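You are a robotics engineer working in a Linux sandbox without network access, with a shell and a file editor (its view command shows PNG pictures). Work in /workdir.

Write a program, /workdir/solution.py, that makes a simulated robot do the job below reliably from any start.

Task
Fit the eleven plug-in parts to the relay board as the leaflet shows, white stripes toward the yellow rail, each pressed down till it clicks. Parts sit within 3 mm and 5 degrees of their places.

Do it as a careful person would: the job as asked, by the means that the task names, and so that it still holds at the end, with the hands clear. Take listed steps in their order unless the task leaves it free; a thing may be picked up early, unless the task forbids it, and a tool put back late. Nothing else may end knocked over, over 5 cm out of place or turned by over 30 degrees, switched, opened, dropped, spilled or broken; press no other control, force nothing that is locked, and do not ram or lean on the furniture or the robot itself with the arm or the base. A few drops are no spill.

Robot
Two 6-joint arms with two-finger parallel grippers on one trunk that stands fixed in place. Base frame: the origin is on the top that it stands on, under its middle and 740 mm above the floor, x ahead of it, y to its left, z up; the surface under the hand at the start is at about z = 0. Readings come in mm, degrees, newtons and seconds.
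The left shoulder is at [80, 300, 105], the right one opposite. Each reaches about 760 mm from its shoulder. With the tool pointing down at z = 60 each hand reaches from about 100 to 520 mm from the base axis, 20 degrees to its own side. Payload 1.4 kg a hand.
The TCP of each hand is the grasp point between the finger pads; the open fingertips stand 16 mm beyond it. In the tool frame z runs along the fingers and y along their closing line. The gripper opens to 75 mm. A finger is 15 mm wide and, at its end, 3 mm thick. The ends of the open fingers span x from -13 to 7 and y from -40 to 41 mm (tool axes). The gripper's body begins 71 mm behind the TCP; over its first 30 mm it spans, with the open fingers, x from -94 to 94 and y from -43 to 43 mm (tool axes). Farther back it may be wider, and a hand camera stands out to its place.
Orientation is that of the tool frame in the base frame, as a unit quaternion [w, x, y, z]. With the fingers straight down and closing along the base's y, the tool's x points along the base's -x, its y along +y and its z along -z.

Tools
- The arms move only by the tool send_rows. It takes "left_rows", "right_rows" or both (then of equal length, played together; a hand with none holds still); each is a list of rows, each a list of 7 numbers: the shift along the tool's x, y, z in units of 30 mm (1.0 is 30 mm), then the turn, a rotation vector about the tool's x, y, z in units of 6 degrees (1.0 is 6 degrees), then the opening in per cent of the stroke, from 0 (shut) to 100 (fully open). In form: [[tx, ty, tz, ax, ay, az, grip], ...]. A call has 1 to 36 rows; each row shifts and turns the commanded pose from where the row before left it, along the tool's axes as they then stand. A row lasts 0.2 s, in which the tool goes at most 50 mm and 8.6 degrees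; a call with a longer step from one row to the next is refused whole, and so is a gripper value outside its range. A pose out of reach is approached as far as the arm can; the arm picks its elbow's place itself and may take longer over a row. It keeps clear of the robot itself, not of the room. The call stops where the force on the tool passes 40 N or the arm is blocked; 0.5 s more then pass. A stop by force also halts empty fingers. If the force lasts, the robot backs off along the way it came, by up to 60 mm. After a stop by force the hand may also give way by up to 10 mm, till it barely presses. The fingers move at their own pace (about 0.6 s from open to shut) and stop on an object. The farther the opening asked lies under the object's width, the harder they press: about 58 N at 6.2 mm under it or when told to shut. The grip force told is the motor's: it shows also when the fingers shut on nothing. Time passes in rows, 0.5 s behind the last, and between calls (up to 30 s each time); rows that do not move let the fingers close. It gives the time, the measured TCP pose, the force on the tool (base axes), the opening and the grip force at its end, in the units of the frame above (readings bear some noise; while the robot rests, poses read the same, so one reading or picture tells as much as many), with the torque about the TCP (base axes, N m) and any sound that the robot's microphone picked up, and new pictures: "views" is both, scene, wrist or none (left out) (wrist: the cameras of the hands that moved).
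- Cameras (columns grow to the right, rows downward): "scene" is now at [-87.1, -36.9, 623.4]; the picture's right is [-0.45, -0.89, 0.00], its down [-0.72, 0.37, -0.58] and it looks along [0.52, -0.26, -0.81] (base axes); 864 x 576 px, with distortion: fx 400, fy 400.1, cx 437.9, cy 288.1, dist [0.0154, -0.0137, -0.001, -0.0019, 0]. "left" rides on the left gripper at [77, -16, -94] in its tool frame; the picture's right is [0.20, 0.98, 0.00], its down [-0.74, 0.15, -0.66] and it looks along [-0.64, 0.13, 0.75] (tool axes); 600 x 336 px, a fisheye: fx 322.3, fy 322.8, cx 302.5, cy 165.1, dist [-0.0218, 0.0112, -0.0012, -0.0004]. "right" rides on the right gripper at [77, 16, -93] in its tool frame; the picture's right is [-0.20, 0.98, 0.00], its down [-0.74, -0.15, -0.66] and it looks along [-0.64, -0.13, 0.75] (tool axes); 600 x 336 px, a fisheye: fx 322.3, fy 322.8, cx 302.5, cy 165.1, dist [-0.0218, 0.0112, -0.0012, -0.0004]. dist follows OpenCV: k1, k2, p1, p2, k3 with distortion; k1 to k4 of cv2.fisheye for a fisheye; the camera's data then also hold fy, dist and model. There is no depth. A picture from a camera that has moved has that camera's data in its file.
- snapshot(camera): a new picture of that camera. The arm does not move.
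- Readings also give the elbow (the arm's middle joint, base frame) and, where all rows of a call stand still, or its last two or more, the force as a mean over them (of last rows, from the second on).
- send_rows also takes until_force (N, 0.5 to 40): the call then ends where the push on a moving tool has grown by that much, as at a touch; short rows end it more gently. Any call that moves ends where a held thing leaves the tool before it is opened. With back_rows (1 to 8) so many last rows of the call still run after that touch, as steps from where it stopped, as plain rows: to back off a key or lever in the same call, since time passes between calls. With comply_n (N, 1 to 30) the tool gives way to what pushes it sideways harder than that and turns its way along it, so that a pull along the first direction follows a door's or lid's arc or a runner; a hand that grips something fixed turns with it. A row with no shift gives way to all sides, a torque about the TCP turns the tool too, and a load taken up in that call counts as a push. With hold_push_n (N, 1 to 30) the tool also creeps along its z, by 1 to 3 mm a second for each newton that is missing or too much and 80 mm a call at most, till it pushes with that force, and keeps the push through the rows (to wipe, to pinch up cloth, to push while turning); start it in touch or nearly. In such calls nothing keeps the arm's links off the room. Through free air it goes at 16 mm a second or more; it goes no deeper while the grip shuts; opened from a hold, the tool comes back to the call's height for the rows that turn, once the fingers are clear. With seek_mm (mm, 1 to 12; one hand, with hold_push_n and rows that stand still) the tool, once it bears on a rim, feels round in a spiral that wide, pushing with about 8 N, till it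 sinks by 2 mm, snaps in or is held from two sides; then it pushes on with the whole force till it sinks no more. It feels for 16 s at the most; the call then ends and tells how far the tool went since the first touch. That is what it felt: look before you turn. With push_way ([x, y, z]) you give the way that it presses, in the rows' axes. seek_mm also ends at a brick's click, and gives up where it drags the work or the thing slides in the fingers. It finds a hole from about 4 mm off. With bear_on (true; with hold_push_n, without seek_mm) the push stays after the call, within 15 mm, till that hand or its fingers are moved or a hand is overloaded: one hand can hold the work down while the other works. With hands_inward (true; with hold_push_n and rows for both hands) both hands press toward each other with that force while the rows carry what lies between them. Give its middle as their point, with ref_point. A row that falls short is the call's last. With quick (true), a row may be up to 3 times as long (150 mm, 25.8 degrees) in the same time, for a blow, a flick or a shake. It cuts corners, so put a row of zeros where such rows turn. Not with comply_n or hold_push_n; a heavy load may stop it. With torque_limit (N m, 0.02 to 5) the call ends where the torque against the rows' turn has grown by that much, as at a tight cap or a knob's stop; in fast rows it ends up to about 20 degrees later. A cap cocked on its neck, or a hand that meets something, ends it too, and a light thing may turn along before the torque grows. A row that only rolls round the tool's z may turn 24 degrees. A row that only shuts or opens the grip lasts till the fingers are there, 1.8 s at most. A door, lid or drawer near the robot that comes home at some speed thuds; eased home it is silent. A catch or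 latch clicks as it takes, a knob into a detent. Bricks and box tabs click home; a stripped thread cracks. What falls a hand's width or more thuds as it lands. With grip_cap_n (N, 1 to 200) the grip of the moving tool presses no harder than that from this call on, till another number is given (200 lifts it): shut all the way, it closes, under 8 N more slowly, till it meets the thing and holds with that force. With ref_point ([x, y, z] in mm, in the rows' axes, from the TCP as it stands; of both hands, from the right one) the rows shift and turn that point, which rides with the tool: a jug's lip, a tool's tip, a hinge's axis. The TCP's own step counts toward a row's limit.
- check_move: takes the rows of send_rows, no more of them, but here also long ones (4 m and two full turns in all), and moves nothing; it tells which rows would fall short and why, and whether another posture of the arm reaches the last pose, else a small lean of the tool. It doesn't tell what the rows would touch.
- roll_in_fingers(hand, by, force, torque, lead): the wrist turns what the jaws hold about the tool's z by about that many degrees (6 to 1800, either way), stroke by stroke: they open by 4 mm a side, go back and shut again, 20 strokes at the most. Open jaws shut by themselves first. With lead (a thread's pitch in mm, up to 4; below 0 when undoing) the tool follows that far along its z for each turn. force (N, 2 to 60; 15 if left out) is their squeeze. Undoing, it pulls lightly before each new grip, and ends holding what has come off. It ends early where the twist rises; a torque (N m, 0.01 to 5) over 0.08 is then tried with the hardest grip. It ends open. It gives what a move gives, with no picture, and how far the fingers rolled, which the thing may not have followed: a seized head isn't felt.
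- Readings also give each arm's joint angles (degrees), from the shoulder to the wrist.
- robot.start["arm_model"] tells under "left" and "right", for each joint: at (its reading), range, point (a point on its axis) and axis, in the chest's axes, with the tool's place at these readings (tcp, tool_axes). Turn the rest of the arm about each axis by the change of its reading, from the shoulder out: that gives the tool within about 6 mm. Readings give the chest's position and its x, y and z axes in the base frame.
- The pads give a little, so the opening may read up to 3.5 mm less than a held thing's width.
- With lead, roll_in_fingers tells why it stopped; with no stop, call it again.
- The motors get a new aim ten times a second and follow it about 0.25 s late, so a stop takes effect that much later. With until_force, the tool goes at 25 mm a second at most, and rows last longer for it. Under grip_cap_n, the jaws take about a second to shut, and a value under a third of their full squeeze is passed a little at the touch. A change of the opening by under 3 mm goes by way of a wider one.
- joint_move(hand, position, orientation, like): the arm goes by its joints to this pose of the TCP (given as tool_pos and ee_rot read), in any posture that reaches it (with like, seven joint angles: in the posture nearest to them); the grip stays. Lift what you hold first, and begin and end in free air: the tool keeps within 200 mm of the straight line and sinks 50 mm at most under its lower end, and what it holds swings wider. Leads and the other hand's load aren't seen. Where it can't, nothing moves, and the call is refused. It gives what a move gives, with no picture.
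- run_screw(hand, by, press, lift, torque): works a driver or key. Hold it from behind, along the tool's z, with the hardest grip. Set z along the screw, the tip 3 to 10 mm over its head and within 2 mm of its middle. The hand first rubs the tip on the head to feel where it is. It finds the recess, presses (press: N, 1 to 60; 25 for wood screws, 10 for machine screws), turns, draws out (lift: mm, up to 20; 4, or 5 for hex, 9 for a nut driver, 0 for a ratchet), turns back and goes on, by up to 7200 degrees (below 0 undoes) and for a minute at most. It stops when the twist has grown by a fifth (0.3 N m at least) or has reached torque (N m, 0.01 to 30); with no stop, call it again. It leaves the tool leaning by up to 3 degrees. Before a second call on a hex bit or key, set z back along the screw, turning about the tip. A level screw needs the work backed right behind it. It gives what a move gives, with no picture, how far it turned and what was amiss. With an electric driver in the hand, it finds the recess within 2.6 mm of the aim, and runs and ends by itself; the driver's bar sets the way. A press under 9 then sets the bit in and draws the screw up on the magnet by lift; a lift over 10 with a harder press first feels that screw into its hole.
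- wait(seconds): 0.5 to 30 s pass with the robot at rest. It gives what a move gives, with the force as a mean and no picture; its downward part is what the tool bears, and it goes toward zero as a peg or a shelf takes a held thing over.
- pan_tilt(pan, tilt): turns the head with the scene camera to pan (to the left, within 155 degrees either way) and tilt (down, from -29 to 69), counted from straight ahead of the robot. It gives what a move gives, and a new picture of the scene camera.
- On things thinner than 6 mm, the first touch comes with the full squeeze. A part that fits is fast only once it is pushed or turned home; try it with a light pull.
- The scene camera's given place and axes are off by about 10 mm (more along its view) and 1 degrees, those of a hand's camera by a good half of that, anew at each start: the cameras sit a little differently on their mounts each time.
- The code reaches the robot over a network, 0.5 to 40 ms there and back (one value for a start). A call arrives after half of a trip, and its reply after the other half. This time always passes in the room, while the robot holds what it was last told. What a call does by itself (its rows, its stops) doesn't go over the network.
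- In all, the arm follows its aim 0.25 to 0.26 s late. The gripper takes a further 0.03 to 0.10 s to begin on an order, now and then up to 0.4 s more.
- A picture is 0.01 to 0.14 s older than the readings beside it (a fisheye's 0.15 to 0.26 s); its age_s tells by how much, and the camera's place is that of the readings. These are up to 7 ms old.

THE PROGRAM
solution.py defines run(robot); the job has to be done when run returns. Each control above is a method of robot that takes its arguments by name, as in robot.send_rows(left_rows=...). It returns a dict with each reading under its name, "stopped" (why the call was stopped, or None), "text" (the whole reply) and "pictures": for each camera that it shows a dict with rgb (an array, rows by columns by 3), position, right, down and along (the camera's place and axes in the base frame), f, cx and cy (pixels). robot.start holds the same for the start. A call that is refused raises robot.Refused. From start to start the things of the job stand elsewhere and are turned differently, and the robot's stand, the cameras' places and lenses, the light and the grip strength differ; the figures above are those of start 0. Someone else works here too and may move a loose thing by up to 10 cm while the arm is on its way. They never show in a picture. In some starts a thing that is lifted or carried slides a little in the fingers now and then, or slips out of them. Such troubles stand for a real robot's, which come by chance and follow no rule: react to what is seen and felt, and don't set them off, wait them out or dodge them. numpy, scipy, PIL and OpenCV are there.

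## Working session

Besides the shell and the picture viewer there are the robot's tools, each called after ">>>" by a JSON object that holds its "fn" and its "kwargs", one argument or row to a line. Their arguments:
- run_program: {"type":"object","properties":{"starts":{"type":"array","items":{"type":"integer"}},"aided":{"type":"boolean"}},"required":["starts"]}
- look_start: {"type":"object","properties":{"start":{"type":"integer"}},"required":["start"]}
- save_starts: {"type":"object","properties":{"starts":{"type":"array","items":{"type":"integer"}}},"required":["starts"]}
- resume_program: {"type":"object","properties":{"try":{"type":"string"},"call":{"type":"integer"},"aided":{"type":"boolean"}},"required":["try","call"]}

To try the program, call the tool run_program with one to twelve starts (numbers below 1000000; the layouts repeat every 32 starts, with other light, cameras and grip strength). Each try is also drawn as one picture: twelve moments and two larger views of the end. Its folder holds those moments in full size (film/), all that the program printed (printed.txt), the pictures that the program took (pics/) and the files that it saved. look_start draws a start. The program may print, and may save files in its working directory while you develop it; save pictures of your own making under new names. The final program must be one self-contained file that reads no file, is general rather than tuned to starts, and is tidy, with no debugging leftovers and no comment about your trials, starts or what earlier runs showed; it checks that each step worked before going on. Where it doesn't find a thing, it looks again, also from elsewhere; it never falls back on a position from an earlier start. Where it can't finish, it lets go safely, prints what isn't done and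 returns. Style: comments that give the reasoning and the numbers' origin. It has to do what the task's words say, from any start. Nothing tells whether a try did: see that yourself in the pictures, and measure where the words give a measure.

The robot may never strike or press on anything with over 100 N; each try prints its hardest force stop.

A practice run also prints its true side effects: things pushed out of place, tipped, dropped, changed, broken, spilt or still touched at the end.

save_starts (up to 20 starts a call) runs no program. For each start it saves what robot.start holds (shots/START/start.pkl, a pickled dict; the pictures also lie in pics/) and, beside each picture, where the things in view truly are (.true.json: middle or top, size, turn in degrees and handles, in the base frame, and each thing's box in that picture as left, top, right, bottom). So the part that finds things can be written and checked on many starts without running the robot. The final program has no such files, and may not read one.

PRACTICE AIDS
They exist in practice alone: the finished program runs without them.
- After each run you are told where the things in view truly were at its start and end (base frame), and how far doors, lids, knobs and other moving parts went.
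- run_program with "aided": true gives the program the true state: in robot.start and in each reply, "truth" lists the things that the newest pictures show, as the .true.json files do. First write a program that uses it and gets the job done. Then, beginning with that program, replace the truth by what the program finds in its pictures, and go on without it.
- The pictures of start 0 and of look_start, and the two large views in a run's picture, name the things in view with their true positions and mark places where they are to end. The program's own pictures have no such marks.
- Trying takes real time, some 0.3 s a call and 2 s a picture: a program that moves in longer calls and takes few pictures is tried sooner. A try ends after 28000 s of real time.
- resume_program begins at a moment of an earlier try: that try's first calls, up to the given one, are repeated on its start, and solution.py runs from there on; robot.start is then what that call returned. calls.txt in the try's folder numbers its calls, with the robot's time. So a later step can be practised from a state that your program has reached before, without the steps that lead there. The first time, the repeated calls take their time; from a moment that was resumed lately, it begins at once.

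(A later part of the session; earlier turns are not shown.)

```bash
cd /workdir; cat src/40_arm.py src/46_room.py
```

```text
# ---------------------------------------------------------------------------- the arms
# A posture is six angles: heading, shoulder, elbow, wrist pitch, wrist yaw (0 is straight)
# and roll. The lengths are those of robot.start["arm_model"], the same for both arms.

BASES = {"left": np.array([60.0, 300.0, 0.0]), "right": np.array([60.0, -300.0, 0.0])}
SHOULDER_OUT, SHOULDER_UP = 20.4, 104.7
UPPER_ARM, FOREARM, CROOK, WRIST_LINK = 264.0, 251.9, 13.77, 73.65
WRIST_TO_TCP = np.array([44.0, 0.0, 166.4])
# The joints' ranges. The elbow keeps 15 degrees (4.5 mm of reach) from straight, where the
# force reckoned from the motors runs wild and would stop the arm.
JOINT_LOW = np.array([-148.0, -88.0, CROOK + 15, -88.0, -88.0, -118.0])
JOINT_HIGH = np.array([148.0, 118.0, 175.0, 88.0, 88.0, 118.0])
STROKE = 75.0
# The motors act as springs of this many N m per radian (measured against a seated part).
JOINT_SPRINGS = np.array([80, 80, 80, 10, 10, 10])
# How far a joint truly stands from its reading: an offset (degrees), a give under gravity
# (degrees per N m) and a play (degrees). These are measured values for this type of arm, and
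# their spreads; the offsets have to be found anew each time.
USUAL_ERRORS = np.array([[0] * 6, [0, 0.02, 0, 0.35, 0, 0], [-0.11, 0, 0, -0.04, -0.06, -0.08]])
ERROR_SPREADS = np.array([[2.5] * 6, [1e-3, 0.05, 0.1, 0.2, 0.25, 1e-3], [0.05] * 6])
# The hand cameras as drawn: place, and the picture's right and line of sight, in tool axes.
MOUNTS = {"left": ((77.45, -16.2, -93.8), (0.2026, 0.9793, -0.0004), (-0.6432, 0.1334, 0.754)),
          "right": ((77.42, 16.09, -93.74), (-0.2029, 0.9792, 0.0), (-0.643, -0.1332, 0.7542))}
# Raised (the left) and turned aside (the right), an arm leaves the bench free for the other
# and for the head to see.
PARKED = {"left": np.array([-10, -20, 65, 15, 0, 0.0]), "right": np.array([-105, -5, 95, 60, 0, 0.0])}


def drawn_mount(hand):
    place, right, along = MOUNTS[hand]
    axes = np.array([right, np.cross(along, right), along]).T
    return pose(Rotation.from_matrix(axes).as_matrix(), place)


def arm_plane(heading):
    """Outward and leftward unit vectors for headings in radians, given as a column."""
    zero = np.zeros_like(heading)
    return (np.concatenate([np.cos(heading), np.sin(heading), zero], -1),
            np.concatenate([-np.sin(heading), np.cos(heading), zero], -1))


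def chain(hand, postures):
    """Tool poses, a point on each joint's axis, and these axes, for any array of postures."""
    heading, shoulder, elbow, pitch, yaw, roll = np.moveaxis(np.radians(postures)[..., None], -2, 0)
    out, left = arm_plane(heading)

    def way(lean):
        return out * np.sin(lean) + UP * np.cos(lean)

    lean = shoulder + elbow + pitch
    links = [BASES[hand] + 0 * out, SHOULDER_OUT * out + SHOULDER_UP * UP, UPPER_ARM * way(shoulder),
             FOREARM * way(shoulder + elbow - np.radians(CROOK)), WRIST_LINK * way(lean), 0 * out]
    joints = np.cumsum(np.stack(links, -2), -2)
    across, z = way(lean + np.pi / 2), way(lean) * np.cos(yaw) - left * np.sin(yaw)
    x = across * np.cos(roll) + np.cross(z, across) * np.sin(roll)
    tools = np.tile(np.eye(4), (*x.shape[:-1], 1, 1))
    tools[..., :3, :3] = np.stack([x, np.cross(z, x), z], -1)
    tools[..., :3, 3] = joints[..., 5, :] + tools[..., :3, :3] @ WRIST_TO_TCP
    return tools, joints, np.stack([UP + 0 * out, left, left, left, across, z], -2)


def solve_chain(hand, tools):
    """The postures that give these tool poses; out of reach the elbow comes out below its range."""
    x, z = tools[..., :3, 0], tools[..., :3, 2]
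    wrist = tools[..., :3, 3] - tools[..., :3, :3] @ WRIST_TO_TCP - BASES[hand]
    heading = np.arctan2(wrist[..., 1], wrist[..., 0])
    out, left = arm_plane(heading[..., None])
    yaw = np.arcsin(np.clip(-(z * left).sum(-1), -1, 1))
    lean = np.arctan2((z * out).sum(-1), z[..., 2]) % (2 * np.pi)
    across = out * np.cos(lean)[..., None] - UP * np.sin(lean)[..., None]
    roll = np.arctan2((x * np.cross(z, across)).sum(-1), (x * across).sum(-1))
    far = (wrist * out).sum(-1) - SHOULDER_OUT - WRIST_LINK * np.sin(lean)
    high = wrist[..., 2] - SHOULDER_UP - WRIST_LINK * np.cos(lean)
    cosine = (far ** 2 + high ** 2 - UPPER_ARM ** 2 - FOREARM ** 2) / (2 * UPPER_ARM * FOREARM)
    bend = np.arccos(np.clip(cosine, -1, 1))
    shoulder = np.arctan2(far, high) - np.arctan2(FOREARM * np.sin(bend),
                                                  UPPER_ARM + FOREARM * np.cos(bend))
    elbow = bend + np.radians(CROOK) - np.maximum(cosine - 1, 0)
    return np.degrees(np.stack([heading, shoulder, elbow, lean - shoulder - elbow, yaw, roll], -1))


def gravity_torques(hand, postures):
    """Rough joint torques in N m, from masses of 1.3, 1, 0.5 and 0.9 kg along the arm."""
    tools, joints, axes = chain(hand, postures)
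    gripper = joints[..., 5, :] + 56 * tools[..., :3, 2]
    torques = np.zeros(np.shape(postures))
    for place, mass, carried_by in ((joints[..., 2, :], 1.3, 2), (joints[..., 3, :], 1.0, 3),
                                    (joints[..., 4, :], 0.5, 4), (gripper, 0.9, 6)):
        moments = np.cross(place[..., None, :] - joints, -0.00981 * mass * UP)
        torques[..., :carried_by] += (moments * axes).sum(-1)[..., :carried_by]
    return torques


class Arm:
    """One arm. Its methods take and give true poses over a level bench: the readings corrected
    by `errors`, and by `stand`, which is how the robot stands against the bench."""

    ROW_SHIFT, ROW_TURN = 40.0, 7.5     # under the 50 mm and 8.6 degrees that a row may have

    def __init__(self, robot, hand):
        self.robot, self.hand = robot, hand
        self.errors, self.stand = USUAL_ERRORS, np.eye(4)
        self.play, self.read, self.strained, self.refusals, self.sounds = np.zeros(6), None, None, [], ""
        self.take(robot.start)
        # The rows move the commanded pose, which the soft arm only follows.
        self.aim = self.reading
        self.opening, self.parked, self.load, self.halts = STROKE, False, None, 0

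    def take(self, reply):
        """Note a reply's readings. The TCP is told more finely than the angles, so it trims them."""
        mirror = -1 if self.hand == "left" else 1
        read = np.delete(reply[self.hand + "_joint angles"], 2) - [0, 0, 0, 0, 90, 0]
        read *= [mirror, 1, 1, 1, mirror, mirror]
        tool, joints, axes = chain(self.hand, read)
        levers = np.radians(np.cross(axes, tool[:3, 3] - joints)).T
        miss = reply[self.hand + "_tool_pos"] - tool[:3, 3]
        read += levers.T @ np.linalg.solve(levers @ levers.T + 4 * np.eye(3), miss)
        if self.read is not None:
            self.play = np.clip(self.play + (read - self.read) / 0.15, -1, 1)
        self.read, self.reading, self.reply = read, chain(self.hand, read)[0], reply
        self.width = reply[self.hand + "_width"]
        self.force = np.array(reply[self.hand + "_ft_force"])
        self.sounds += reply.get("heard") or ""

    def causes(self, read):
        """What each row of `errors` is multiplied by at these readings."""
        ones = np.ones(np.shape(read))
        return np.stack([ones, gravity_torques(self.hand, read), ones * self.play], -2)

    def chain(self, postures):
        tools, joints, axes = chain(self.hand, postures)
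        return self.stand @ tools, apply(self.stand, joints), axes @ self.stand[:3, :3].T

    def postures_for(self, tools):
        return solve_chain(self.hand, inverse(self.stand) @ tools)

    def readings_for(self, postures):
        rough = postures - self.errors[0]
        return postures - (self.errors * self.causes(rough)).sum(-2)

    @property
    def base(self):
        return apply(self.stand, BASES[self.hand])

    @property
    def posture(self):
        return self.read + (self.errors * self.causes(self.read)).sum(0)

    @property
    def tool(self):
        return self.chain(self.posture)[0]

    def spare(self, postures):
        """Degrees that are left to the nearest end of a joint's range."""
        read = postures - self.errors[0]
        return np.minimum(read - JOINT_LOW, JOINT_HIGH - read).min(-1)

    def send(self, postures, opening=None, rest=0, anew=False, **options):
        """One row to each posture, then `rest` still rows. True if all of them were played. The
        command keeps its lead over the arm, unless it starts `anew` from where the arm is."""
        if self.strained is not None:
            self.relax()
        self.opening = self.opening if opening is None else float(np.clip(opening, 0, STROKE))
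        return self.play_rows([self.posture, *postures], rest, anew, **options)

    def play_rows(self, postures, rest, anew=False, **options):
        tools = list(chain(self.hand, self.readings_for(np.array(postures)))[0])
        if anew:
            lead = twist_between(tools[0], self.aim, tools[0][:3, 3])
            count = int(max(np.linalg.norm(lead[:3]) / self.ROW_SHIFT,
                            np.degrees(np.linalg.norm(lead[3:])) / self.ROW_TURN)) + 1
            tools[:0] = [twisted(tools[0], share * lead, tools[0][:3, 3])
                         for share in np.arange(count, 0, -1) / count]
        steps = [inverse(before) @ after for before, after in zip(tools, tools[1:])] + [np.eye(4)] * rest
        for first in range(0, len(steps), 36):
            rows = [[*step[:3, 3] / 30, *np.degrees(rotvec_of(step[:3, :3])) / 6, 100 * self.opening / STROKE]
                    for step in steps[first:first + 36]]
            before = self.read
            self.take(self.robot.send_rows(**{self.hand + "_rows": np.array(rows).tolist()}, **options))
            self.aim = functools.reduce(np.matmul, steps[first:first + 36], self.aim)
            shortfall = [text for key, text in self.reply.items() if "out of reach" in key]
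            if "would meet" in str(shortfall):
                self.note_refusal(np.array(postures))
            hard = any(words in (self.reply["stopped"] or "") for words in ("passed its limit", "blocked"))
            self.halts = self.halts + 1 if hard or shortfall and np.abs(self.read - before).max() < 0.5 else 0
            if self.halts > 6:
                raise Stuck(f"the {self.hand} arm cannot move")
            if self.reply["stopped"] or shortfall:
                self.aim = self.reading
                return False
        return True

    def note_refusal(self, postures):
        """The robot would not go on through these postures, as it came too near to itself."""
        ahead = postures[min(np.linalg.norm(postures - self.posture, axis=1).argmin() + 1, len(postures) - 1)]
        self.refusals.append((ahead, max(own_gaps(self, ahead[None], self.width)[0], 0) + 4))

    def bear(self, tools, forces, point=(0, 0, 0), rest=1):
        """Press with these forces, a row or more each, at a point of the tool held in these poses:
        each joint is sent past its place by as much as makes its spring give the torque."""
        tools = np.array(tools)
        postures = self.postures_for(tools)
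        aims = postures + self.strain(postures, np.array(forces), (tools @ [*point, 1])[:, :3])
        aims = np.clip(aims, JOINT_LOW + self.errors[0], JOINT_HIGH + self.errors[0])
        stations = [self.posture if self.strained is None else self.strained, *aims]
        done = self.play_rows(stations[:1] + self.through(stations), rest)
        self.strained = aims[-1] if done else None
        if not done:
            self.reset_aim()

    def strain(self, postures, forces, points):
        """The degrees by which the joints' springs are wound up to give forces at these points."""
        _, joints, axes = self.chain(postures)
        levers = np.cross(axes, points[..., None, :] - joints) / 1000
        return np.degrees((levers * forces[..., None, :]).sum(-1) / JOINT_SPRINGS)

    def reset_aim(self):
        """A press that was cut short leaves the command far from the arm, and not known exactly.
        A move by the joints sets it outright."""
        with contextlib.suppress(self.robot.Refused):
            place, turned, angles = (self.reply[self.hand + key] for key in ("_tool_pos", "_ee_rot", "_joint angles"))
            self.take(self.robot.joint_move(hand=self.hand, position=place, orientation=turned, like=angles))

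    def relax(self):
        """Take the command back to where the arm is, so that it presses no more."""
        self.strained = None
        self.play_rows([self.posture], 0, anew=True)

    def through(self, stations):
        return [posture for a, b in zip(stations, stations[1:])
                for posture in self.paced(lambda s, a=a, b=b: a + s * (b - a))]

    def paced(self, path, longest=ROW_SHIFT):
        """The fewest postures along path(0..1) whose steps each fit into a row."""
        for count in itertools.count(1):
            postures = path(np.linspace(0, 1, count + 1)[:, None])
            tools = chain(self.hand, postures)[0]
            shifts = np.linalg.norm(np.diff(tools[:, :3, 3], axis=0), axis=1)
            cosines = ((tools[1:, :3, :3] * tools[:-1, :3, :3]).sum((1, 2)) - 1) / 2
            if shifts.max() <= longest and cosines.min() >= np.cos(np.radians(self.ROW_TURN)):
                return list(postures[1:])

    def swing(self, stations, **options):
        """Go by the joints through these postures."""
        arrived = self.send(self.through([self.posture, *stations]), anew=True, **options)
        # On average the arm ends at its command, which shows where that truly is.
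        pivot = self.aim[:3, 3]
        self.aim = twisted(self.aim, 0.25 * twist_between(self.aim, self.reading, pivot), pivot)
        return arrived

    def come_to_rest(self):
        """A hand's picture is up to 0.26 s older than the readings, and a long swing sways on."""
        for _ in range(4):
            before = self.reading
            self.take(self.robot.wait(seconds=0.5))
            if np.linalg.norm((self.reading - before)[:3, 3]) < 3:
                break

    def slide(self, target, longest=ROW_SHIFT, **options):
        """Go to a tool pose in a straight line."""
        start = self.tool
        twist = twist_between(start, target, start[:3, 3])

        def line(shares):
            tools = np.array([twisted(start, share * twist, start[:3, 3]) for share in shares])
            return self.postures_for(tools)

        return self.send(self.paced(line, longest), **options)

    def settle(self, target, within):
        """The soft joints stop a little short; add what is missing till it is small."""
        for _ in range(4):
            miss = twist_between(self.tool, target, target[:3, 3])
            if np.linalg.norm(miss * [1, 1, 1, 50, 50, 50]) < within:
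                break
            self.slide(target, rest=1)

# ------------------------------------------------------------------- keeping clear

def finger_spheres(opening):
    """Rows of x, y, z, radius in the tool frame that fill both fingers."""
    sections = np.array(FINGER_SECTIONS[::-1])
    spheres = []
    for z in (FINGERTIP - 1.5, 10, 5, -1, -8, -16, -26, -37, -50, -62):
        back, front, inner, outer = (np.interp(z, sections[:, 0], c) for c in sections.T[1:])
        radius = (outer - inner) / 2
        count = max(3, int((front - back) / (2 * radius + 1)) + 1)
        spheres += [(x, side * (opening + inner + outer) / 2, z, radius) for side in (-1, 1)
                    for x in np.linspace(back + radius, front - radius, count)]
    return np.array(spheres)


def palm_spheres(hand):
    """The gripper's rail plate and motor, and the camera on its rod."""
    side = -1 if hand == "left" else 1
    plate = [(x, y, -79, 10) for x in np.linspace(-84, -4, 5) for y in np.linspace(-35, 35, 5)]
    motor = [(-44, 0, z, 36) for z in (-112, -140, -168)] + [(-84, 0, -100, 18)]
    rod = [(-20 + 100 * s, side * 18 * s, -125 + 12 * s, 8) for s in np.linspace(0.2, 0.9, 5)]
    return np.array(plate + motor + rod + [(88, side * 18, -107, 19)], float)


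# The rail plate's far edge, where it is felt to touch a surface when the hand leans that way.
HEEL = np.array([(-92, y, -69, 10) for y in np.linspace(-38, 38, 5)])


def shape_spheres(shape, frame):
    """Points on a part's edges, to stand for it while it is carried."""
    ticks = [np.linspace(a, b, 5) for a, b in zip(shape.low, shape.high)]
    grid = np.array(list(itertools.product(*ticks)))
    rim = grid[((grid == shape.low) | (grid == shape.high)).sum(1) >= 2]
    nearest = np.linalg.norm(rim[:, None] - shape.corners, axis=2).argmin(1)
    points = np.where(shape.distance(rim)[:, None] < 0.5, rim, shape.corners[nearest])
    points = np.unique(apply(frame, points).round(2), axis=0)
    return np.c_[points, np.zeros(len(points))]


def link_spheres(joints):
    """Centres and radii of spheres along the upper arm, the forearm and the wrist."""
    shares = np.array([0.3, 0.5, 0.7, 0.85, 1])[:, None]
    centres = [joints[..., i:i + 1, :] * (1 - shares) + joints[..., i + 1:i + 2, :] * shares
               for i in (1, 2)] + [joints[..., 4:5, :]]
    return np.concatenate(centres, -2), np.array([38] * 4 + [50] + [42] * 5 + [45.0])


class Block:
    """An obstacle: a box, swollen by a radius and by the doubt about its place."""

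    def __init__(self, frame, low, high, swell=0.0):
        self.axes, self.swell = frame[:3, :3], swell
        self.middle = apply(frame, (np.array(low) + high) / 2)
        self.half = (np.array(high) - low) / 2

    def distance(self, points):
        beyond = np.abs((points - self.middle) @ self.axes) - self.half
        outside = np.sqrt((np.maximum(beyond, 0) ** 2).sum(-1))
        return outside + np.minimum(beyond.max(-1), 0) - self.swell


def post(x, y, radius, top):
    return Block(pose(position=(x, y, 0)), (0, 0, -100), (0, 0, top - radius), radius)


def rod(start, end, radius):
    line = np.subtract(end, start)
    return Block(pose(axes_along(unit(line)), start), (0, 0, 0), (0, 0, np.linalg.norm(line)), radius)


def gaps(blocks, centres, radii, most):
    """The gap between each row of spheres and each block; gaps over `most` read as `most`."""
    result = np.full((len(centres), len(blocks)), float(most))
    if len(centres):
        middles = centres.mean(1)
        reach = (np.linalg.norm(centres - middles[:, None], axis=2) + radii).max() + most
        for column, block in enumerate(blocks):
            near = np.flatnonzero(block.distance(middles) < reach)
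            if len(near):
                result[near, column] = np.minimum((block.distance(centres[near]) - radii).min(1), most)
    return result


def carried(tools, spheres):
    return spheres[:, :3] @ np.swapaxes(tools[..., :3, :3], -1, -2) + tools[..., None, :3, 3]


def base_blocks(hand):
    """An arm's base plate and column, as thick as the robot takes them to be."""
    return [Block(pose(position=BASES[hand]), (-17, -92, 0), (17, 92, 51), 17), post(*BASES[hand][:2], 55, 158)]


@functools.cache
def rest_of_robot(hand):
    """The neck, which slants back to the head, and the other arm as it is parked."""
    other = next(name for name in BASES if name != hand)
    joints = chain(other, PARKED[other])[1]
    return [post(-5, 0, 57, 112), rod((0, 0, 96), (-178, 0, 600), 26), *base_blocks(other),
            rod(joints[1], joints[2], 62), rod(joints[2], joints[3], 62)]


def own_gaps(arm, postures, opening):
    """How far the arm is from where the robot stops it short of itself. The robot reckons by its
    readings, and with thick sizes; these are from check_move, and good to about 10 mm."""
    tools, joints, _ = chain(arm.hand, arm.readings_for(postures))
    fingers, palm = finger_spheres(opening)[::3], palm_spheres(arm.hand)
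    spheres = np.vstack([fingers, palm])
    thickness = np.r_[np.full(len(fingers), 47), np.where(palm[:, 2] > -80, 56, 34)]
    centres, upper = carried(tools, spheres), (joints[:, 2] - joints[:, 1])[:, None]
    offsets = centres - joints[:, None, 1]
    share = np.clip((offsets * upper).sum(-1, keepdims=True) / UPPER_ARM ** 2, 0, 1)
    plate, column = (block.distance(centres) for block in base_blocks(arm.hand))
    folded = np.min([np.linalg.norm(offsets - share * upper, axis=-1) - thickness, plate,
                     column + 12 * (thickness == 47)], 0) - spheres[:, 3]
    links, radii = link_spheres(joints)
    result = np.min([folded.min(1), gaps(rest_of_robot(arm.hand), links, radii, 40).min(1),
                     gaps(rest_of_robot(arm.hand), centres, spheres[:, 3] + 6 * (thickness == 56), 40).min(1)], 0)
    # Where the robot has refused a posture, the sizes were off by that much round about it.
    for refused, error in arm.refusals:
        result -= error * np.exp(-(((postures - refused) / 25) ** 2).sum(1))
    return result


def flat_top(height):
    return Block(np.eye(4), (-3000, -3000, -500), (3000, 3000, height))


class Room:
    """What one arm has to keep clear of."""

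    # The fingertips may come close to things, as they are where the camera is most exact; the
    # rest of the hand and the arm keep this much more distance. Gaps over FAR do not matter.
    PALM_MARGIN, ARM_MARGIN, FAR = 3.0, 10.0, 40.0

    def __init__(self, arm, blocks):
        self.arm, self.blocks = arm, blocks
        self.palm = np.vstack([HEEL, palm_spheres(arm.hand)])

    def gaps(self, postures, opening, load=None, most=FAR):
        """For each posture, the gap to each block; `load` are the spheres of a carried part."""
        tools, joints, _ = self.arm.chain(postures)
        fingers = finger_spheres(opening) if load is None else np.vstack([finger_spheres(opening), load])
        groups = [(carried(tools, fingers), fingers[:, 3]),
                  (carried(tools, self.palm), self.palm[:, 3] + self.PALM_MARGIN)]
        links, radii = link_spheres(joints)
        groups += [(links[:, part], radii[part] + self.ARM_MARGIN) for part in (slice(5), slice(5, None))]
        return np.min([gaps(self.blocks, *group, most) for group in groups], 0)

    def clearance(self, postures, opening, load=None, most=FAR):
        """The smallest gap in each posture; negative also where the robot would refuse it."""
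        result = self.gaps(postures, opening, load, most).min(1, initial=most)
        return np.where(own_gaps(self.arm, postures, opening) > 2, result, -1) if len(postures) else result

    def route(self, start, goal, opening, load=None, margin=10.0):
        """Postures to swing through from start to goal, or None. A way costs its length, and
        more where it is close to things. Near its ends it may be as tight as the ends are."""
        stations = [start, goal]
        for end in (start, goal):
            drawn_back = np.r_[end[0], -15, 100, 55, 0, end[5]]
            stations += [end + [swing, -lift, 0, 0, 0, 0] for swing, lift in ((0, 5), (0, 12), (0, 25), (-9, 6), (9, 6))]
            stations += [end + [0, -12, 14, 0, 0, 0], end + [0, 0, -15, -10, 0, 0],
                         (end + drawn_back) / 2 - [0, 8, 0, 0, 0, 0], drawn_back, drawn_back * [1, 1, 1, 1, 1, 0]]
        stations = np.array(stations)
        lengths = np.linalg.norm((stations[:, None] - stations) * [1, 1, 1, 0.5, 0.5, 0.3], axis=2) + 4

        def all_gaps(postures):
            return np.c_[self.gaps(postures, opening, load), own_gaps(self.arm, postures, opening) - 5]

        at_ends, tcps = all_gaps(stations[:2]), self.arm.chain(stations[:2])[0][:, :3, 3]

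        @functools.cache
        def cost(i, j):
            postures = np.linspace(stations[i], stations[j], int(lengths[i, j] / 2) + 2)
            found = all_gaps(postures)
            gone = np.linalg.norm(self.arm.chain(postures)[0][:, None, :3, 3] - tcps, axis=2)
            if (found < np.minimum((at_ends - 2.5 + 0.1 * gone[..., None]).min(1), margin)).any():
                return np.inf
            return lengths[i, j] * (1 + 4 * (((1 - found / self.FAR) ** 2).max(1)).mean())

        # A leg is first queued at its length alone, and looked at only when its turn comes.
        queue, done = [(0.0, 0.0, True, [0])], set()
        while queue:
            _, spent, priced, way = heapq.heappop(queue)
            here = way[-1]
            if here in done:
                continue
            if not priced:
                spent += cost(*way[-2:])
                if spent < np.inf:
                    heapq.heappush(queue, (spent + lengths[here, 1] - 4, spent, True, way))
            elif here == 1:
                return list(stations[way[1:]])
            else:
                done.add(here)
                for station in set(range(len(stations))) - done:
                    if station == 1 or self.arm.spare(stations[station]) > 2:
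                        hope = spent + lengths[here, station] + lengths[station, 1] - 4
                        heapq.heappush(queue, (hope, spent, False, way + [station]))
        return None
```

```bash
cd /workdir; cat src/60_cell.py src/64_inventory.py
```

```text
# --------------------------------------------------------------------- the work place

def attitude(pitch, tilt, spin):
    """Tool axes at heading 0: fingers pitched outward, tilted sideways, and spun about themselves."""
    return about_y(-pitch) @ about_x(tilt) @ np.diag([-1.0, 1, -1]) @ about_z(spin)


ATTITUDES = np.array([attitude(*angles) for angles in itertools.product(
    range(-30, 76, 15), range(-45, 46, 15), range(-110, 111, 22))])
LEANING = np.array([attitude(pitch, 0, spin) for pitch in (-42, -20, 0, 25, 45) for spin in (-90, 0, 90)])
BENCH_GRID = np.stack(np.meshgrid(np.arange(-100, 950, 10.0), np.arange(-1100, 800, 10.0), 0.0,
                                  indexing="ij"), -1)[:, :, 0]


def arm_blocks(arm, posture):
    tool, joints, _ = arm.chain(posture)
    return ([post(*arm.base[:2], 48, 165), Block(tool, (-94, -62, -100), (5, 62, 16), 3),
             rod(joints[5], apply(tool, (-44, 0, -100)), 42),
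             rod(apply(tool, (-20, 0, -125)), apply(tool, palm_spheres(arm.hand)[-1, :3]), 22)]
            + [rod(joints[i], joints[i + 1], 48) for i in (1, 2, 3)])


class Cell:
    """The robot together with what it has seen of its work place."""

    # No part stands higher than this (a relay is 38 mm tall); the hands travel above it.
    PART_HEIGHT = 40.0

    def __init__(self, robot):
        self.robot = robot
        self.arms = {hand: Arm(robot, hand) for hand in BASES}
        self.survey = Survey(self.arms)
        self.tints, self.bare = {}, np.zeros(BENCH_GRID.shape[:2], bool)
        self.board = self.leaflet = self.wall = None
        self.clear_now, self.seen_unclearly, self.calibrated = self.bare, False, set()
        self.kitting, self.spots, self.parts, self.fitted = [], [], [], {}

    # ---- pictures

    def develop(self, data, arm=None):
        """A camera's data as a picture with a calibrated pose and balanced colours."""
        picture = Picture(data, arm)
        self.survey.place(picture)
        if self.tints.get(picture.camera) is None:
            # The strip between the arms' bases is bench; the scene camera then shows the rest.
            x, y = BENCH_GRID[..., 0], BENCH_GRID[..., 1]
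            bench = self.bare if arm else (x > 85) & (x < 330) & (np.abs(y) < 260)
            self.tints[picture.camera] = picture.bench_tint(BENCH_GRID[bench])
        tint = self.tints[picture.camera]
        picture.balance(log_chroma(BENCH_COLOUR) if tint is None else tint)
        if not arm:
            pixels = picture.project(BENCH_GRID)
            picture.bare = picture.shows(pixels) & (likeness(picture.sample(picture.rgb, pixels), "bench") > 0.5)
            self.bare |= picture.bare
        return picture

    def snap(self, arm):
        """A picture of a hand's camera. Each sight of the board improves the calibration."""
        arm.come_to_rest()
        picture = self.develop(self.robot.snapshot(camera=arm.hand)["pictures"][arm.hand], arm)
        corners = apply(self.board.pose, BOARD.corners)
        in_view = picture.shows(picture.project(corners)) & ((corners - picture.eye) @ picture.pose[:3, 2] > 0)
        if arm in self.calibrated and not arm.load and in_view.mean() > 0.25:
            fit = Fit([picture], BOARD, self.board.pose, stiffness(5, 1), (10, 7, 4, 2, 2), self.bodies([self.board]))
            if fit.share > 0.5 and fit.matched > 120:
                self.survey.add(picture, fit, self.board)
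                self.survey.solve([picture], wary=True)
        return picture

    def overlook(self, point):
        """A picture of the scene camera, turned toward a point on the bench."""
        tilt = np.degrees(np.arctan2(620, np.hypot(*point[:2]) + 85))
        reply = self.robot.pan_tilt(pan=float(heading_of(point)), tilt=float(min(tilt, 68)))
        return self.develop(reply["pictures"]["scene"])

    # ---- obstacles

    def obstacles(self, arm, without=(), alone=False):
        """Blocks for all that stands on the bench, the wall, and the rest of the robot. `alone`
        takes the other arm to be drawn back by then."""
        board, leaflet, doubt = self.board.pose, self.leaflet.pose, self.leaflet.doubt
        neck = twisted(np.eye(4), self.survey.stands["scene"], np.zeros(3))
        blocks = [post(*neck[:2, 3], 56, 60), post(*neck[:2, 3], 32, 130), rod(*apply(neck, [(0, 0, 96), (-178, 0, 600)]), 26),
                  *(Block(pose(each.stand[:3, :3], each.base), (-38, -102, -50), (38, 102, 20))
                    for each in self.arms.values()),
                  Block(board, (-1500, self.wall, -100), (1500, self.wall + 500, 1500), 12),
                  Block(leaflet @ CARD, (-210, 0, 0), (210, 12, 296), doubt),
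                  Block(leaflet, (-210 - doubt, -96.5, -50), (210 + doubt, 96.5 + doubt, 3)),
                  Block(leaflet, (-100, 0, 0), (100, 96.5, 200), doubt)]
        sideways = np.array([1, 1, 0]) * self.board.doubt
        blocks += [Block(board, low - sideways, high + sideways) for low, high in BOARD_LIMITS]
        blocks += [thing.block() for thing in (*self.kitting, *self.parts, *self.fitted.values(), *self.spots)
                   if thing not in without]
        for other in self.arms.values():
            if other is not arm:
                blocks += arm_blocks(other, PARKED[other.hand] if alone else other.posture)
        return blocks

    def bodies(self, without=()):
        return [thing.body for thing in (self.board, self.leaflet, *self.kitting, *self.parts, *self.fitted.values())
                if thing not in without]

    def ground(self, points):
        """Height of the flat surface under each point: bench, kitting block, plate or PCB."""
        heights = np.zeros(np.shape(points)[:-1])
        slabs = [(self.board.pose, (147, 90), 4), (self.board.pose, (125, 88), PCB_TOP)]
        for frame, half, top in slabs + [(block.pose, (85, 70), 12) for block in self.kitting]:
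            local = np.abs((points[..., :2] - frame[:2, 3]) @ frame[:2, :2])
            heights = np.where((local[..., 0] < half[0]) & (local[..., 1] < half[1]), top, heights)
        return heights

    def room(self, arm, without=(), travel=False, alone=False):
        return Room(arm, self.obstacles(arm, without, alone) + [flat_top(self.PART_HEIGHT if travel else 0)])

    def bare_places(self):
        """Free places on the bench where the hands can stand in the most attitudes: one for
        each arm, and two for both."""
        inner = cv2.erode(self.bare.astype(np.uint8), np.ones((7, 7))) > 0
        points = BENCH_GRID[::3, ::3][inner[::3, ::3]]
        blocks = self.obstacles(None, alone=True)
        free = gaps(blocks, points[:, None] + UP, np.zeros(1), 90).min(1)
        points, free = points[free > 40], free[free > 40]
        scopes = []
        for arm in self.arms.values():
            headings = np.array([about_z(heading_of(point - arm.base)) for point in points])
            tools = np.tile(np.eye(4), (len(points), len(LEANING), 1, 1))
            tools[..., :3, :3] = headings[:, None] @ LEANING
            tools[..., :3, 3] = points[:, None] + 14 * UP - 8 * tools[..., :3, 2]
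            costs = hold_costs(self.room(arm, alone=True), tools, 30.0, 5)
            scopes.append((1 / costs).sum(1) * (1 + free / 90))
        places = []
        for scope in (*scopes, *[np.minimum(*scopes) + 0.1 * np.sqrt(np.prod(scopes, 0))] * 2):
            scope = scope * np.all([np.linalg.norm(points - place, axis=1) > 80 for place in places] + [scope > 0], 0)
            if scope.any():
                places.append(points[scope.argmax()])
        return places

    # ---- moving

    def way_to(self, arm, posture, opening=None, alone=False):
        wide = arm.load.width if arm.load else max(arm.opening if opening is None else opening, arm.width)
        if arm.spare(posture) < 0 or own_gaps(arm, posture[None], wide)[0] < 0:
            return None
        room = self.room(arm, travel=True, alone=alone)
        return room.route(arm.posture, posture, wide, arm.load and arm.load.spheres)

    def can_go(self, arm, posture, opening=None):
        return self.way_to(arm, posture, opening, alone=True) is not None

    def go(self, arm, posture, opening=None):
        """Swing to a posture by a free way, and come to rest there."""
        for other in self.arms.values():
            if other is not arm and not other.parked:
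                self.park(other)
        arm.parked = False
        for _ in range(3):
            way = self.way_to(arm, posture, opening)
            if way is None:
                raise Setback("no free way")
            arrived = arm.swing(way, opening=opening, rest=1)
            self.check_grip(arm)
            if arrived:
                return
            if arm.reply["stopped"]:
                break
        raise Setback(f"the {arm.hand} arm did not arrive: {arm.reply['stopped']}")

    def check_grip(self, arm):
        """If the part has left the fingers, it is sought under them."""
        load = arm.load
        if load and (arm.width < min(4, load.width - 5) or "left the" in (arm.reply["stopped"] or "")):
            arm.load = None
            self.spots.append(Spot(load.kind.colour, arm.tool[:3, 3] * [1, 1, 0] + 12 * UP, 500))
            raise Setback(f"the {load.kind.name} has slipped out")

    def park(self, arm):
        way = self.room(arm, travel=True).route(arm.posture, PARKED[arm.hand], STROKE)
        if way is None or not arm.swing(way, opening=STROKE):
            raise Setback(f"the {arm.hand} arm cannot be drawn back")
        arm.parked = True

    def viewpoints(self, arm, point, distances, above=0.2):
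        """Free postures in which the camera sees a point `above` (radians) the picture's middle,
        clear of the open fingers. Gives them with the unit vectors from the point to the camera,
        and with a merit for a near and open view."""
        mount = self.survey.mount(arm.hand)
        sight = mount[:3, :3] @ [0, -np.sin(above), np.cos(above)]
        axes = about_z(heading_of(point - arm.base)) @ ATTITUDES
        tools = np.tile(np.eye(4), (len(distances), len(axes), 1, 1))
        tools[..., :3, :3] = axes
        for row, distance in zip(tools, distances):
            row[:, :3, 3] = point - axes @ (mount[:3, 3] + distance * sight)
        tools = tools.reshape(-1, 4, 4)
        postures, toward = arm.postures_for(tools), -tools[:, :3, :3] @ sight
        ranges = np.repeat(distances, len(axes))
        keep = np.flatnonzero((arm.spare(postures) > 7) & (toward[:, 2] > 0.3))
        # Close to the point the line of sight may graze things; it is less open then.
        blocks = [block for block in self.obstacles(arm, alone=True) if block.distance(point) > 2]
        lines = point + toward[keep, None] * np.linspace(20, 130, 12)[:, None]
        openness = gaps(blocks, lines, np.zeros(12), 15).min(1)
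        free = (openness > 0) & (self.room(arm, travel=True, alone=True).clearance(postures[keep], STROKE) > 10)
        free &= own_gaps(arm, postures[keep], STROKE) > 16
        keep = keep[free]
        return postures[keep], toward[keep], 4 * openness[free] - 0.4 * ranges[keep]

    # ---- calibration

    def find_fixtures(self, picture):
        """Board, leaflet and wall from a scene picture, as far as they show."""
        # A whole board scores 1.6 to 1.9 and a whole leaflet 1.4 to 1.8.
        if self.board is None:
            frame, score = find_pattern(picture, BOARD_PATTERN, np.array([350.0, -100]), 400,
                                        np.arange(-180, 180, 7.5))
            if score < 1.0:
                return
            self.board = Thing("board", BOARD, frame, doubt=15)
        fit = Fit([picture], BOARD, self.board.pose, stiffness(25, 2), (5, 4, 3, 2, 2))
        if fit.share > 0.4:
            self.survey.add(picture, fit, self.board)
            self.survey.solve([picture])
        yaws = heading_of(self.board.pose[:, 0]) + np.arange(-30, 31, 5)
        frame, score = find_pattern(picture, LEAFLET_PATTERN, apply(self.board.pose, (0, 270, 0)), 250, yaws)
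        if score > 1.0:
            self.leaflet = Thing("leaflet", LEAFLET, frame, doubt=self.board.doubt + 8)
        if self.leaflet:
            # Where the wall's foot is hidden, take it to be right behind the leaflet.
            behind = apply(inverse(self.board.pose) @ self.leaflet.pose, (0, 96.5, 0))[1]
            self.wall = wall_distance(picture, self.board.pose) or self.wall or behind

    def sight_fingers(self, picture):
        """The fingers' outline tells how the camera sits on its mount. True if it was found."""
        fit = fit_fingers(picture)
        if fit.share > 0.4:
            self.survey.add(picture, fit)
            self.survey.solve([picture])
        return fit.share > 0.4

    def sight_board(self, picture):
        """Fit the board in a hand's picture and add that to the survey; None if it fails."""
        others = self.bodies([self.board])
        prior = stiffness(20, 4)
        fit = Fit([picture], BOARD, self.board.pose, prior, (6, 4, 2, 2), others)
        if fit.share < 0.55:
            yaws = heading_of(self.board.pose[:, 0]) + np.arange(-12, 13, 4)
            frame, _ = find_pattern(picture, BOARD_PATTERN, self.board.pose[:3, 3], 70, yaws)
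            again = Fit([picture], BOARD, frame, prior, (16, 12, 9, 6, 4, 3, 2, 2), others)
            fit = max(fit, again, key=lambda f: f.matched)
        if fit.share < 0.45 or fit.matched < 60:
            return None
        self.survey.add(picture, fit, self.board)
        self.survey.solve([picture])
        return fit

    def calibrate(self, arm, count):
        """Look at the board in postures that differ as much as they can."""
        postures, toward, merit = self.viewpoints(arm, apply(self.board.pose, (0, 0, PCB_TOP + 10)), (220, 290), 0.1)
        merit = 100 * toward[:, 2] + merit / 2
        used, seen = np.empty((0, 6)), 0
        while seen < count and len(used) < min(count + 4, len(postures)):
            novelty = np.linalg.norm((postures[:, None] - used) * [2, 1, 1, 1, 1, 0.5], axis=2)
            posture = postures[np.argmax(merit + novelty.min(1, initial=200) * (seen > 0)
                                         - 1000 * (novelty < 15).any(1))]
            used = np.vstack([used, posture])
            if not self.can_go(arm, posture, STROKE):
                continue
            self.go(arm, posture, STROKE)
            picture = self.snap(arm)
            if len(used) <= 2:
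                self.sight_fingers(picture)
            seen += self.sight_board(picture) is not None
        if seen < 2:
            raise Setback(f"the {arm.hand} hand's camera cannot make out the board")
        return seen

# ------------------------------------------------------------- keeping track of the parts

class Inventory(Cell):
    """Finds the loose parts, and keeps what is known of them up to date."""

    def on_bench(self, points):
        """Whether points are in front of the wall, near the board, and within an arm's length."""
        x, y, _ = np.moveaxis(apply(inverse(self.board.pose), points), -1, 0)
        reach = np.min([np.linalg.norm(points - arm.base, axis=-1) for arm in self.arms.values()], 0)
        return (np.abs(x) < 620) & (y > -400) & (y < self.wall - 20) & (reach > 60) & (reach < 830)

    def unhidden(self, picture, point, without=()):
        """Whether a part at this point would show well."""
        if not in_good_view(picture, point, 25 if picture.fisheye else 15):
            return False
        distance, ray = np.linalg.norm(point - picture.eye), unit(point - picture.eye)
        fan = unit(point + 12 * np.vstack([axes_along(ray).T, -axes_along(ray).T]) - picture.eye)
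        if (cast(picture.fingers, picture.eye, fan)[1] >= 0).any():
            return False
        line = point - ray * np.arange(20, distance - 100, 15)[:, None]
        arms = [arm for arm in self.arms.values() if arm.hand != picture.camera]
        return (cast(self.bodies(without), picture.eye, ray[None])[0][0] > distance - 15
                and all(block.distance(line).min(initial=99) > 20
                        for arm in arms for block in arm_blocks(arm, arm.posture)))

    def notice(self, picture, held=(), sure=None):
        """Bring the spots and the parts (but for one that is `sure`) up to date where this
        picture shows the bench."""
        if picture.fisheye:
            for thing in (*self.kitting, self.leaflet):
                self.refit(picture, thing)
        for part in list(self.parts):
            if part is not sure and self.unhidden(picture, part.middle, [part]):
                rings = picture.project(part.middle + np.array([5, 10, 15])[:, None, None] * SIGHT_LINES[::6])
                if loose_likeness(picture.sample(picture.rgb, rings), part.kind.colour).mean() < 0.05:
                    self.parts.remove(part)
        found = [spot for spot in coloured_patches(picture, [*self.bodies(), *held], self.ground)
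                 if self.on_bench(spot.middle)]
        # A known part's edge may show beside its model, the more so from far away.
        found = [spot for spot in found if not any(
            part.kind.colour == spot.colour and np.linalg.norm(part.middle - spot.middle) < (16 if picture.fisheye else 35)
            for part in (*self.parts, *self.fitted.values()))]
        self.spots = [old for old in self.spots if not self.unhidden(picture, old.middle) and not any(
            new.colour == old.colour and np.linalg.norm(new.middle - old.middle) < 45 for new in found)]
        for spot in sorted(found, key=lambda spot: -spot.area):
            # A stripe can cut a part's patch in two.
            if not any(other.colour == spot.colour and np.linalg.norm(other.middle - spot.middle) < 26
                       for other in self.spots):
                self.spots.append(spot)

    def refit(self, picture, thing):
        """Set a kitting block or the leaflet right, as far as a hand's picture shows its edges."""
        if thing.block().distance(picture.eye) > 300:
            return
        if thing.shape is KITTING_BLOCK:
            self.seek_block(picture, thing, 110)
        reaches = (20, 14, 10, 6, 3, 2) if thing.doubt > 4 else (8, 5, 3, 2)
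        fit = Fit([picture], thing.shape, thing.pose, thing.prior(thing.doubt, 0.3 * thing.doubt, 1, 0.3),
                  reaches, self.bodies([thing]))
        if fit.share > 0.4 and fit.matched > 15:
            thing.pose = pose(about_z(heading_of(fit.pose[:, 0])), fit.pose[:3, 3] * [1, 1, 0])
            thing.doubt = max(0.5 * thing.doubt, 1.5 if thing.shape is KITTING_BLOCK else 4)

    def seek_block(self, picture, block, reach):
        """Move a kitting block to where the picture clearly suits it better. Gives the score
        there: 1.5 if all of the block shows."""
        place, yaw = block.pose[:2, 3], heading_of(block.pose[:, 0])
        here = lay_template(picture, BLOCK_PATTERN, place - 9, place + 9, [yaw], 3)[0].max()
        frame, score = find_pattern(picture, BLOCK_PATTERN, place, reach, yaw + np.arange(-90, 90, 7.5))
        if score > max(here + (0.1 if block.doubt > 4 else 0.4), 0.55):
            block.pose, block.doubt = frame, 10
        return score

    def look_round(self):
        """Draw the arms back and look over the whole bench with the head. Gives the kitting
        blocks that did not show well."""
        for arm in self.arms.values():
            if not arm.parked:
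                self.park(arm)
        pictures = [self.overlook(apply(self.board.pose, (x, -60, 0))) for x in (0, -300, 300)]
        self.find_fixtures(pictures[0])
        unclear = []
        for side, picture in zip((-1, 1), pictures[1:]):
            self.survey.place(picture)
            beside = self.board.pose @ pose(position=(300 * side, 0, 0))
            known = [block for block in self.kitting if np.linalg.norm(block.middle - beside[:3, 3]) < 300]
            block = known[0] if known else Thing("kitting block", KITTING_BLOCK, beside, doubt=10)
            score = self.seek_block(picture, block, 200)
            if score > 0.4 and not known:
                self.kitting.append(block)
            if 0.4 < score < 1.35 and block.doubt > 4:
                unclear.append(block)
        self.clear_now = np.any([picture.bare for picture in pictures], 0)
        for picture in pictures:
            self.notice(picture)
        return unclear

    def look_down(self, arm, point):
        """Take note of what a hand's camera sees round a point, from as steeply as it can."""
        postures, toward, merit = self.viewpoints(arm, point + 12 * UP, (220, 280), 0.2)
        for choice in np.argsort(-150 * toward[:, 2] - merit)[:5]:
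            if self.can_go(arm, postures[choice], STROKE):
                self.go(arm, postures[choice], STROKE)
                picture = self.snap(arm)
                self.notice(picture)
                return picture
        return None

    def nearest_arm(self, point):
        """The right arm, which has the board, takes all that it reaches as well as the left."""
        return min(self.arms.values(), key=lambda arm: np.linalg.norm(point - arm.base)
                   + (0 if arm is self.fitter else 90))

    @property
    def fitter(self):
        return min(self.arms.values(), key=lambda arm: np.linalg.norm(self.board.middle - arm.base))

    def inspect(self, spot, arm=None):
        """Look at a spot from two sides or more, till it is clear what lies there, and how."""
        arm, point = arm or self.nearest_arm(spot.middle), spot.middle
        kinds = [kind for kind in KINDS.values() if kind.colour == spot.colour]
        pictures, tried, best = [], np.empty((0, 3)), None
        for _ in range(6):
            postures, toward, merit = self.viewpoints(arm, point, (150, 185, 230, 280, 340), 0.25)
            if not len(postures):
                break
            novelty = np.linalg.norm(toward[:, None] - tried, axis=2).min(1, initial=2)
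            merit += 70 * np.minimum(novelty, 1.1) - 60 * np.abs(toward[:, 2] - (0.75 if pictures else 0.95))
            if best and best.kind.striped and best.stripe < 25:
                merit += 80 * toward @ best.pose[:3, 2]
            order = np.argsort(0.1 * np.abs(postures - arm.posture).max(1) - merit)[:8]
            choice = next((index for index in order if self.can_go(arm, postures[index], STROKE)), None)
            if choice is None:
                break
            tried = np.vstack([tried, toward[choice]])
            self.go(arm, postures[choice], STROKE)
            picture = self.snap(arm)
            self.notice(picture)
            near = [other.middle for other in self.spots
                    if other.colour == spot.colour and np.linalg.norm(other.middle - point) < 125]
            if near:
                seen_at = min(near, key=lambda middle: np.linalg.norm(middle - point))
                if np.linalg.norm(seen_at - point) > 30:
                    # It is not where it was, so the earlier pictures no longer hold.
                    pictures, tried, best = [], tried[:0], None
                point = point if best else seen_at
            elif len(tried) > 1 and not (best and best.filled > 0.5):
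                break
            if not in_good_view(picture, point, 35):
                continue
            pictures = pictures[-2:] + [picture]
            guesses = locate(kinds, pictures, point, self.bodies(), self.ground)
            best = guesses[0] if guesses else None
            if best and best.filled > 0.5:
                point = best.middle
            if best and len(pictures) > 1 and is_clear(guesses, len(tried)):
                return self.enter(best, pictures)
        self.seen_unclearly = not len(tried) or bool(best and best.filled > 0.5)
        self.forget_spots(spot.colour, point)
        return None

    def forget_spots(self, colour, point):
        self.spots = [spot for spot in self.spots
                      if spot.colour != colour or np.linalg.norm(spot.middle - point) > 28]

    def enter(self, guess, pictures):
        """Take a part into the list. It also serves the survey as a landmark."""
        part = Thing(guess.kind, guess.kind.shape, guess.start if guess.resting else guess.pose, guess.resting, 1.0)
        part.pose = guess.pose
        for picture in pictures:
            fit = Fit([picture], part.shape, part.pose, stiffness(3, 2), (6, 4, 3, 2, 2), self.bodies())
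            if fit.share > 0.5:
                self.survey.add(picture, fit, part)
        self.survey.solve(pictures)
        self.parts.append(part)
        self.forget_spots(guess.kind.colour, part.middle)
        self.notice(pictures[-1])
        return part


def is_clear(guesses, looks):
    """Whether the best guess fits well, shows its stripe, and has no rival. After more looks
    less is asked, as a part in a corner never shows whole."""
    best, patience = guesses[0], 0.06 * max(looks - 2, 0)

    def differs(guess):
        angle = angle_of(inverse(best.pose) @ guess.pose)
        if not best.kind.striped:
            angle = min(angle, angle_of(about_z(180) @ (inverse(best.pose) @ guess.pose)[:3, :3]))
        return guess.kind is not best.kind or angle > 20

    rival = max([guess.merit for guess in guesses if differs(guess)], default=0)
    return (best.filled > 0.72 - patience and best.fit.share > 0.5 - patience
            and rival < (0.94 + patience / 3) * best.merit
            and (best.stripe > 25 or not best.kind.striped or looks > 3))
```

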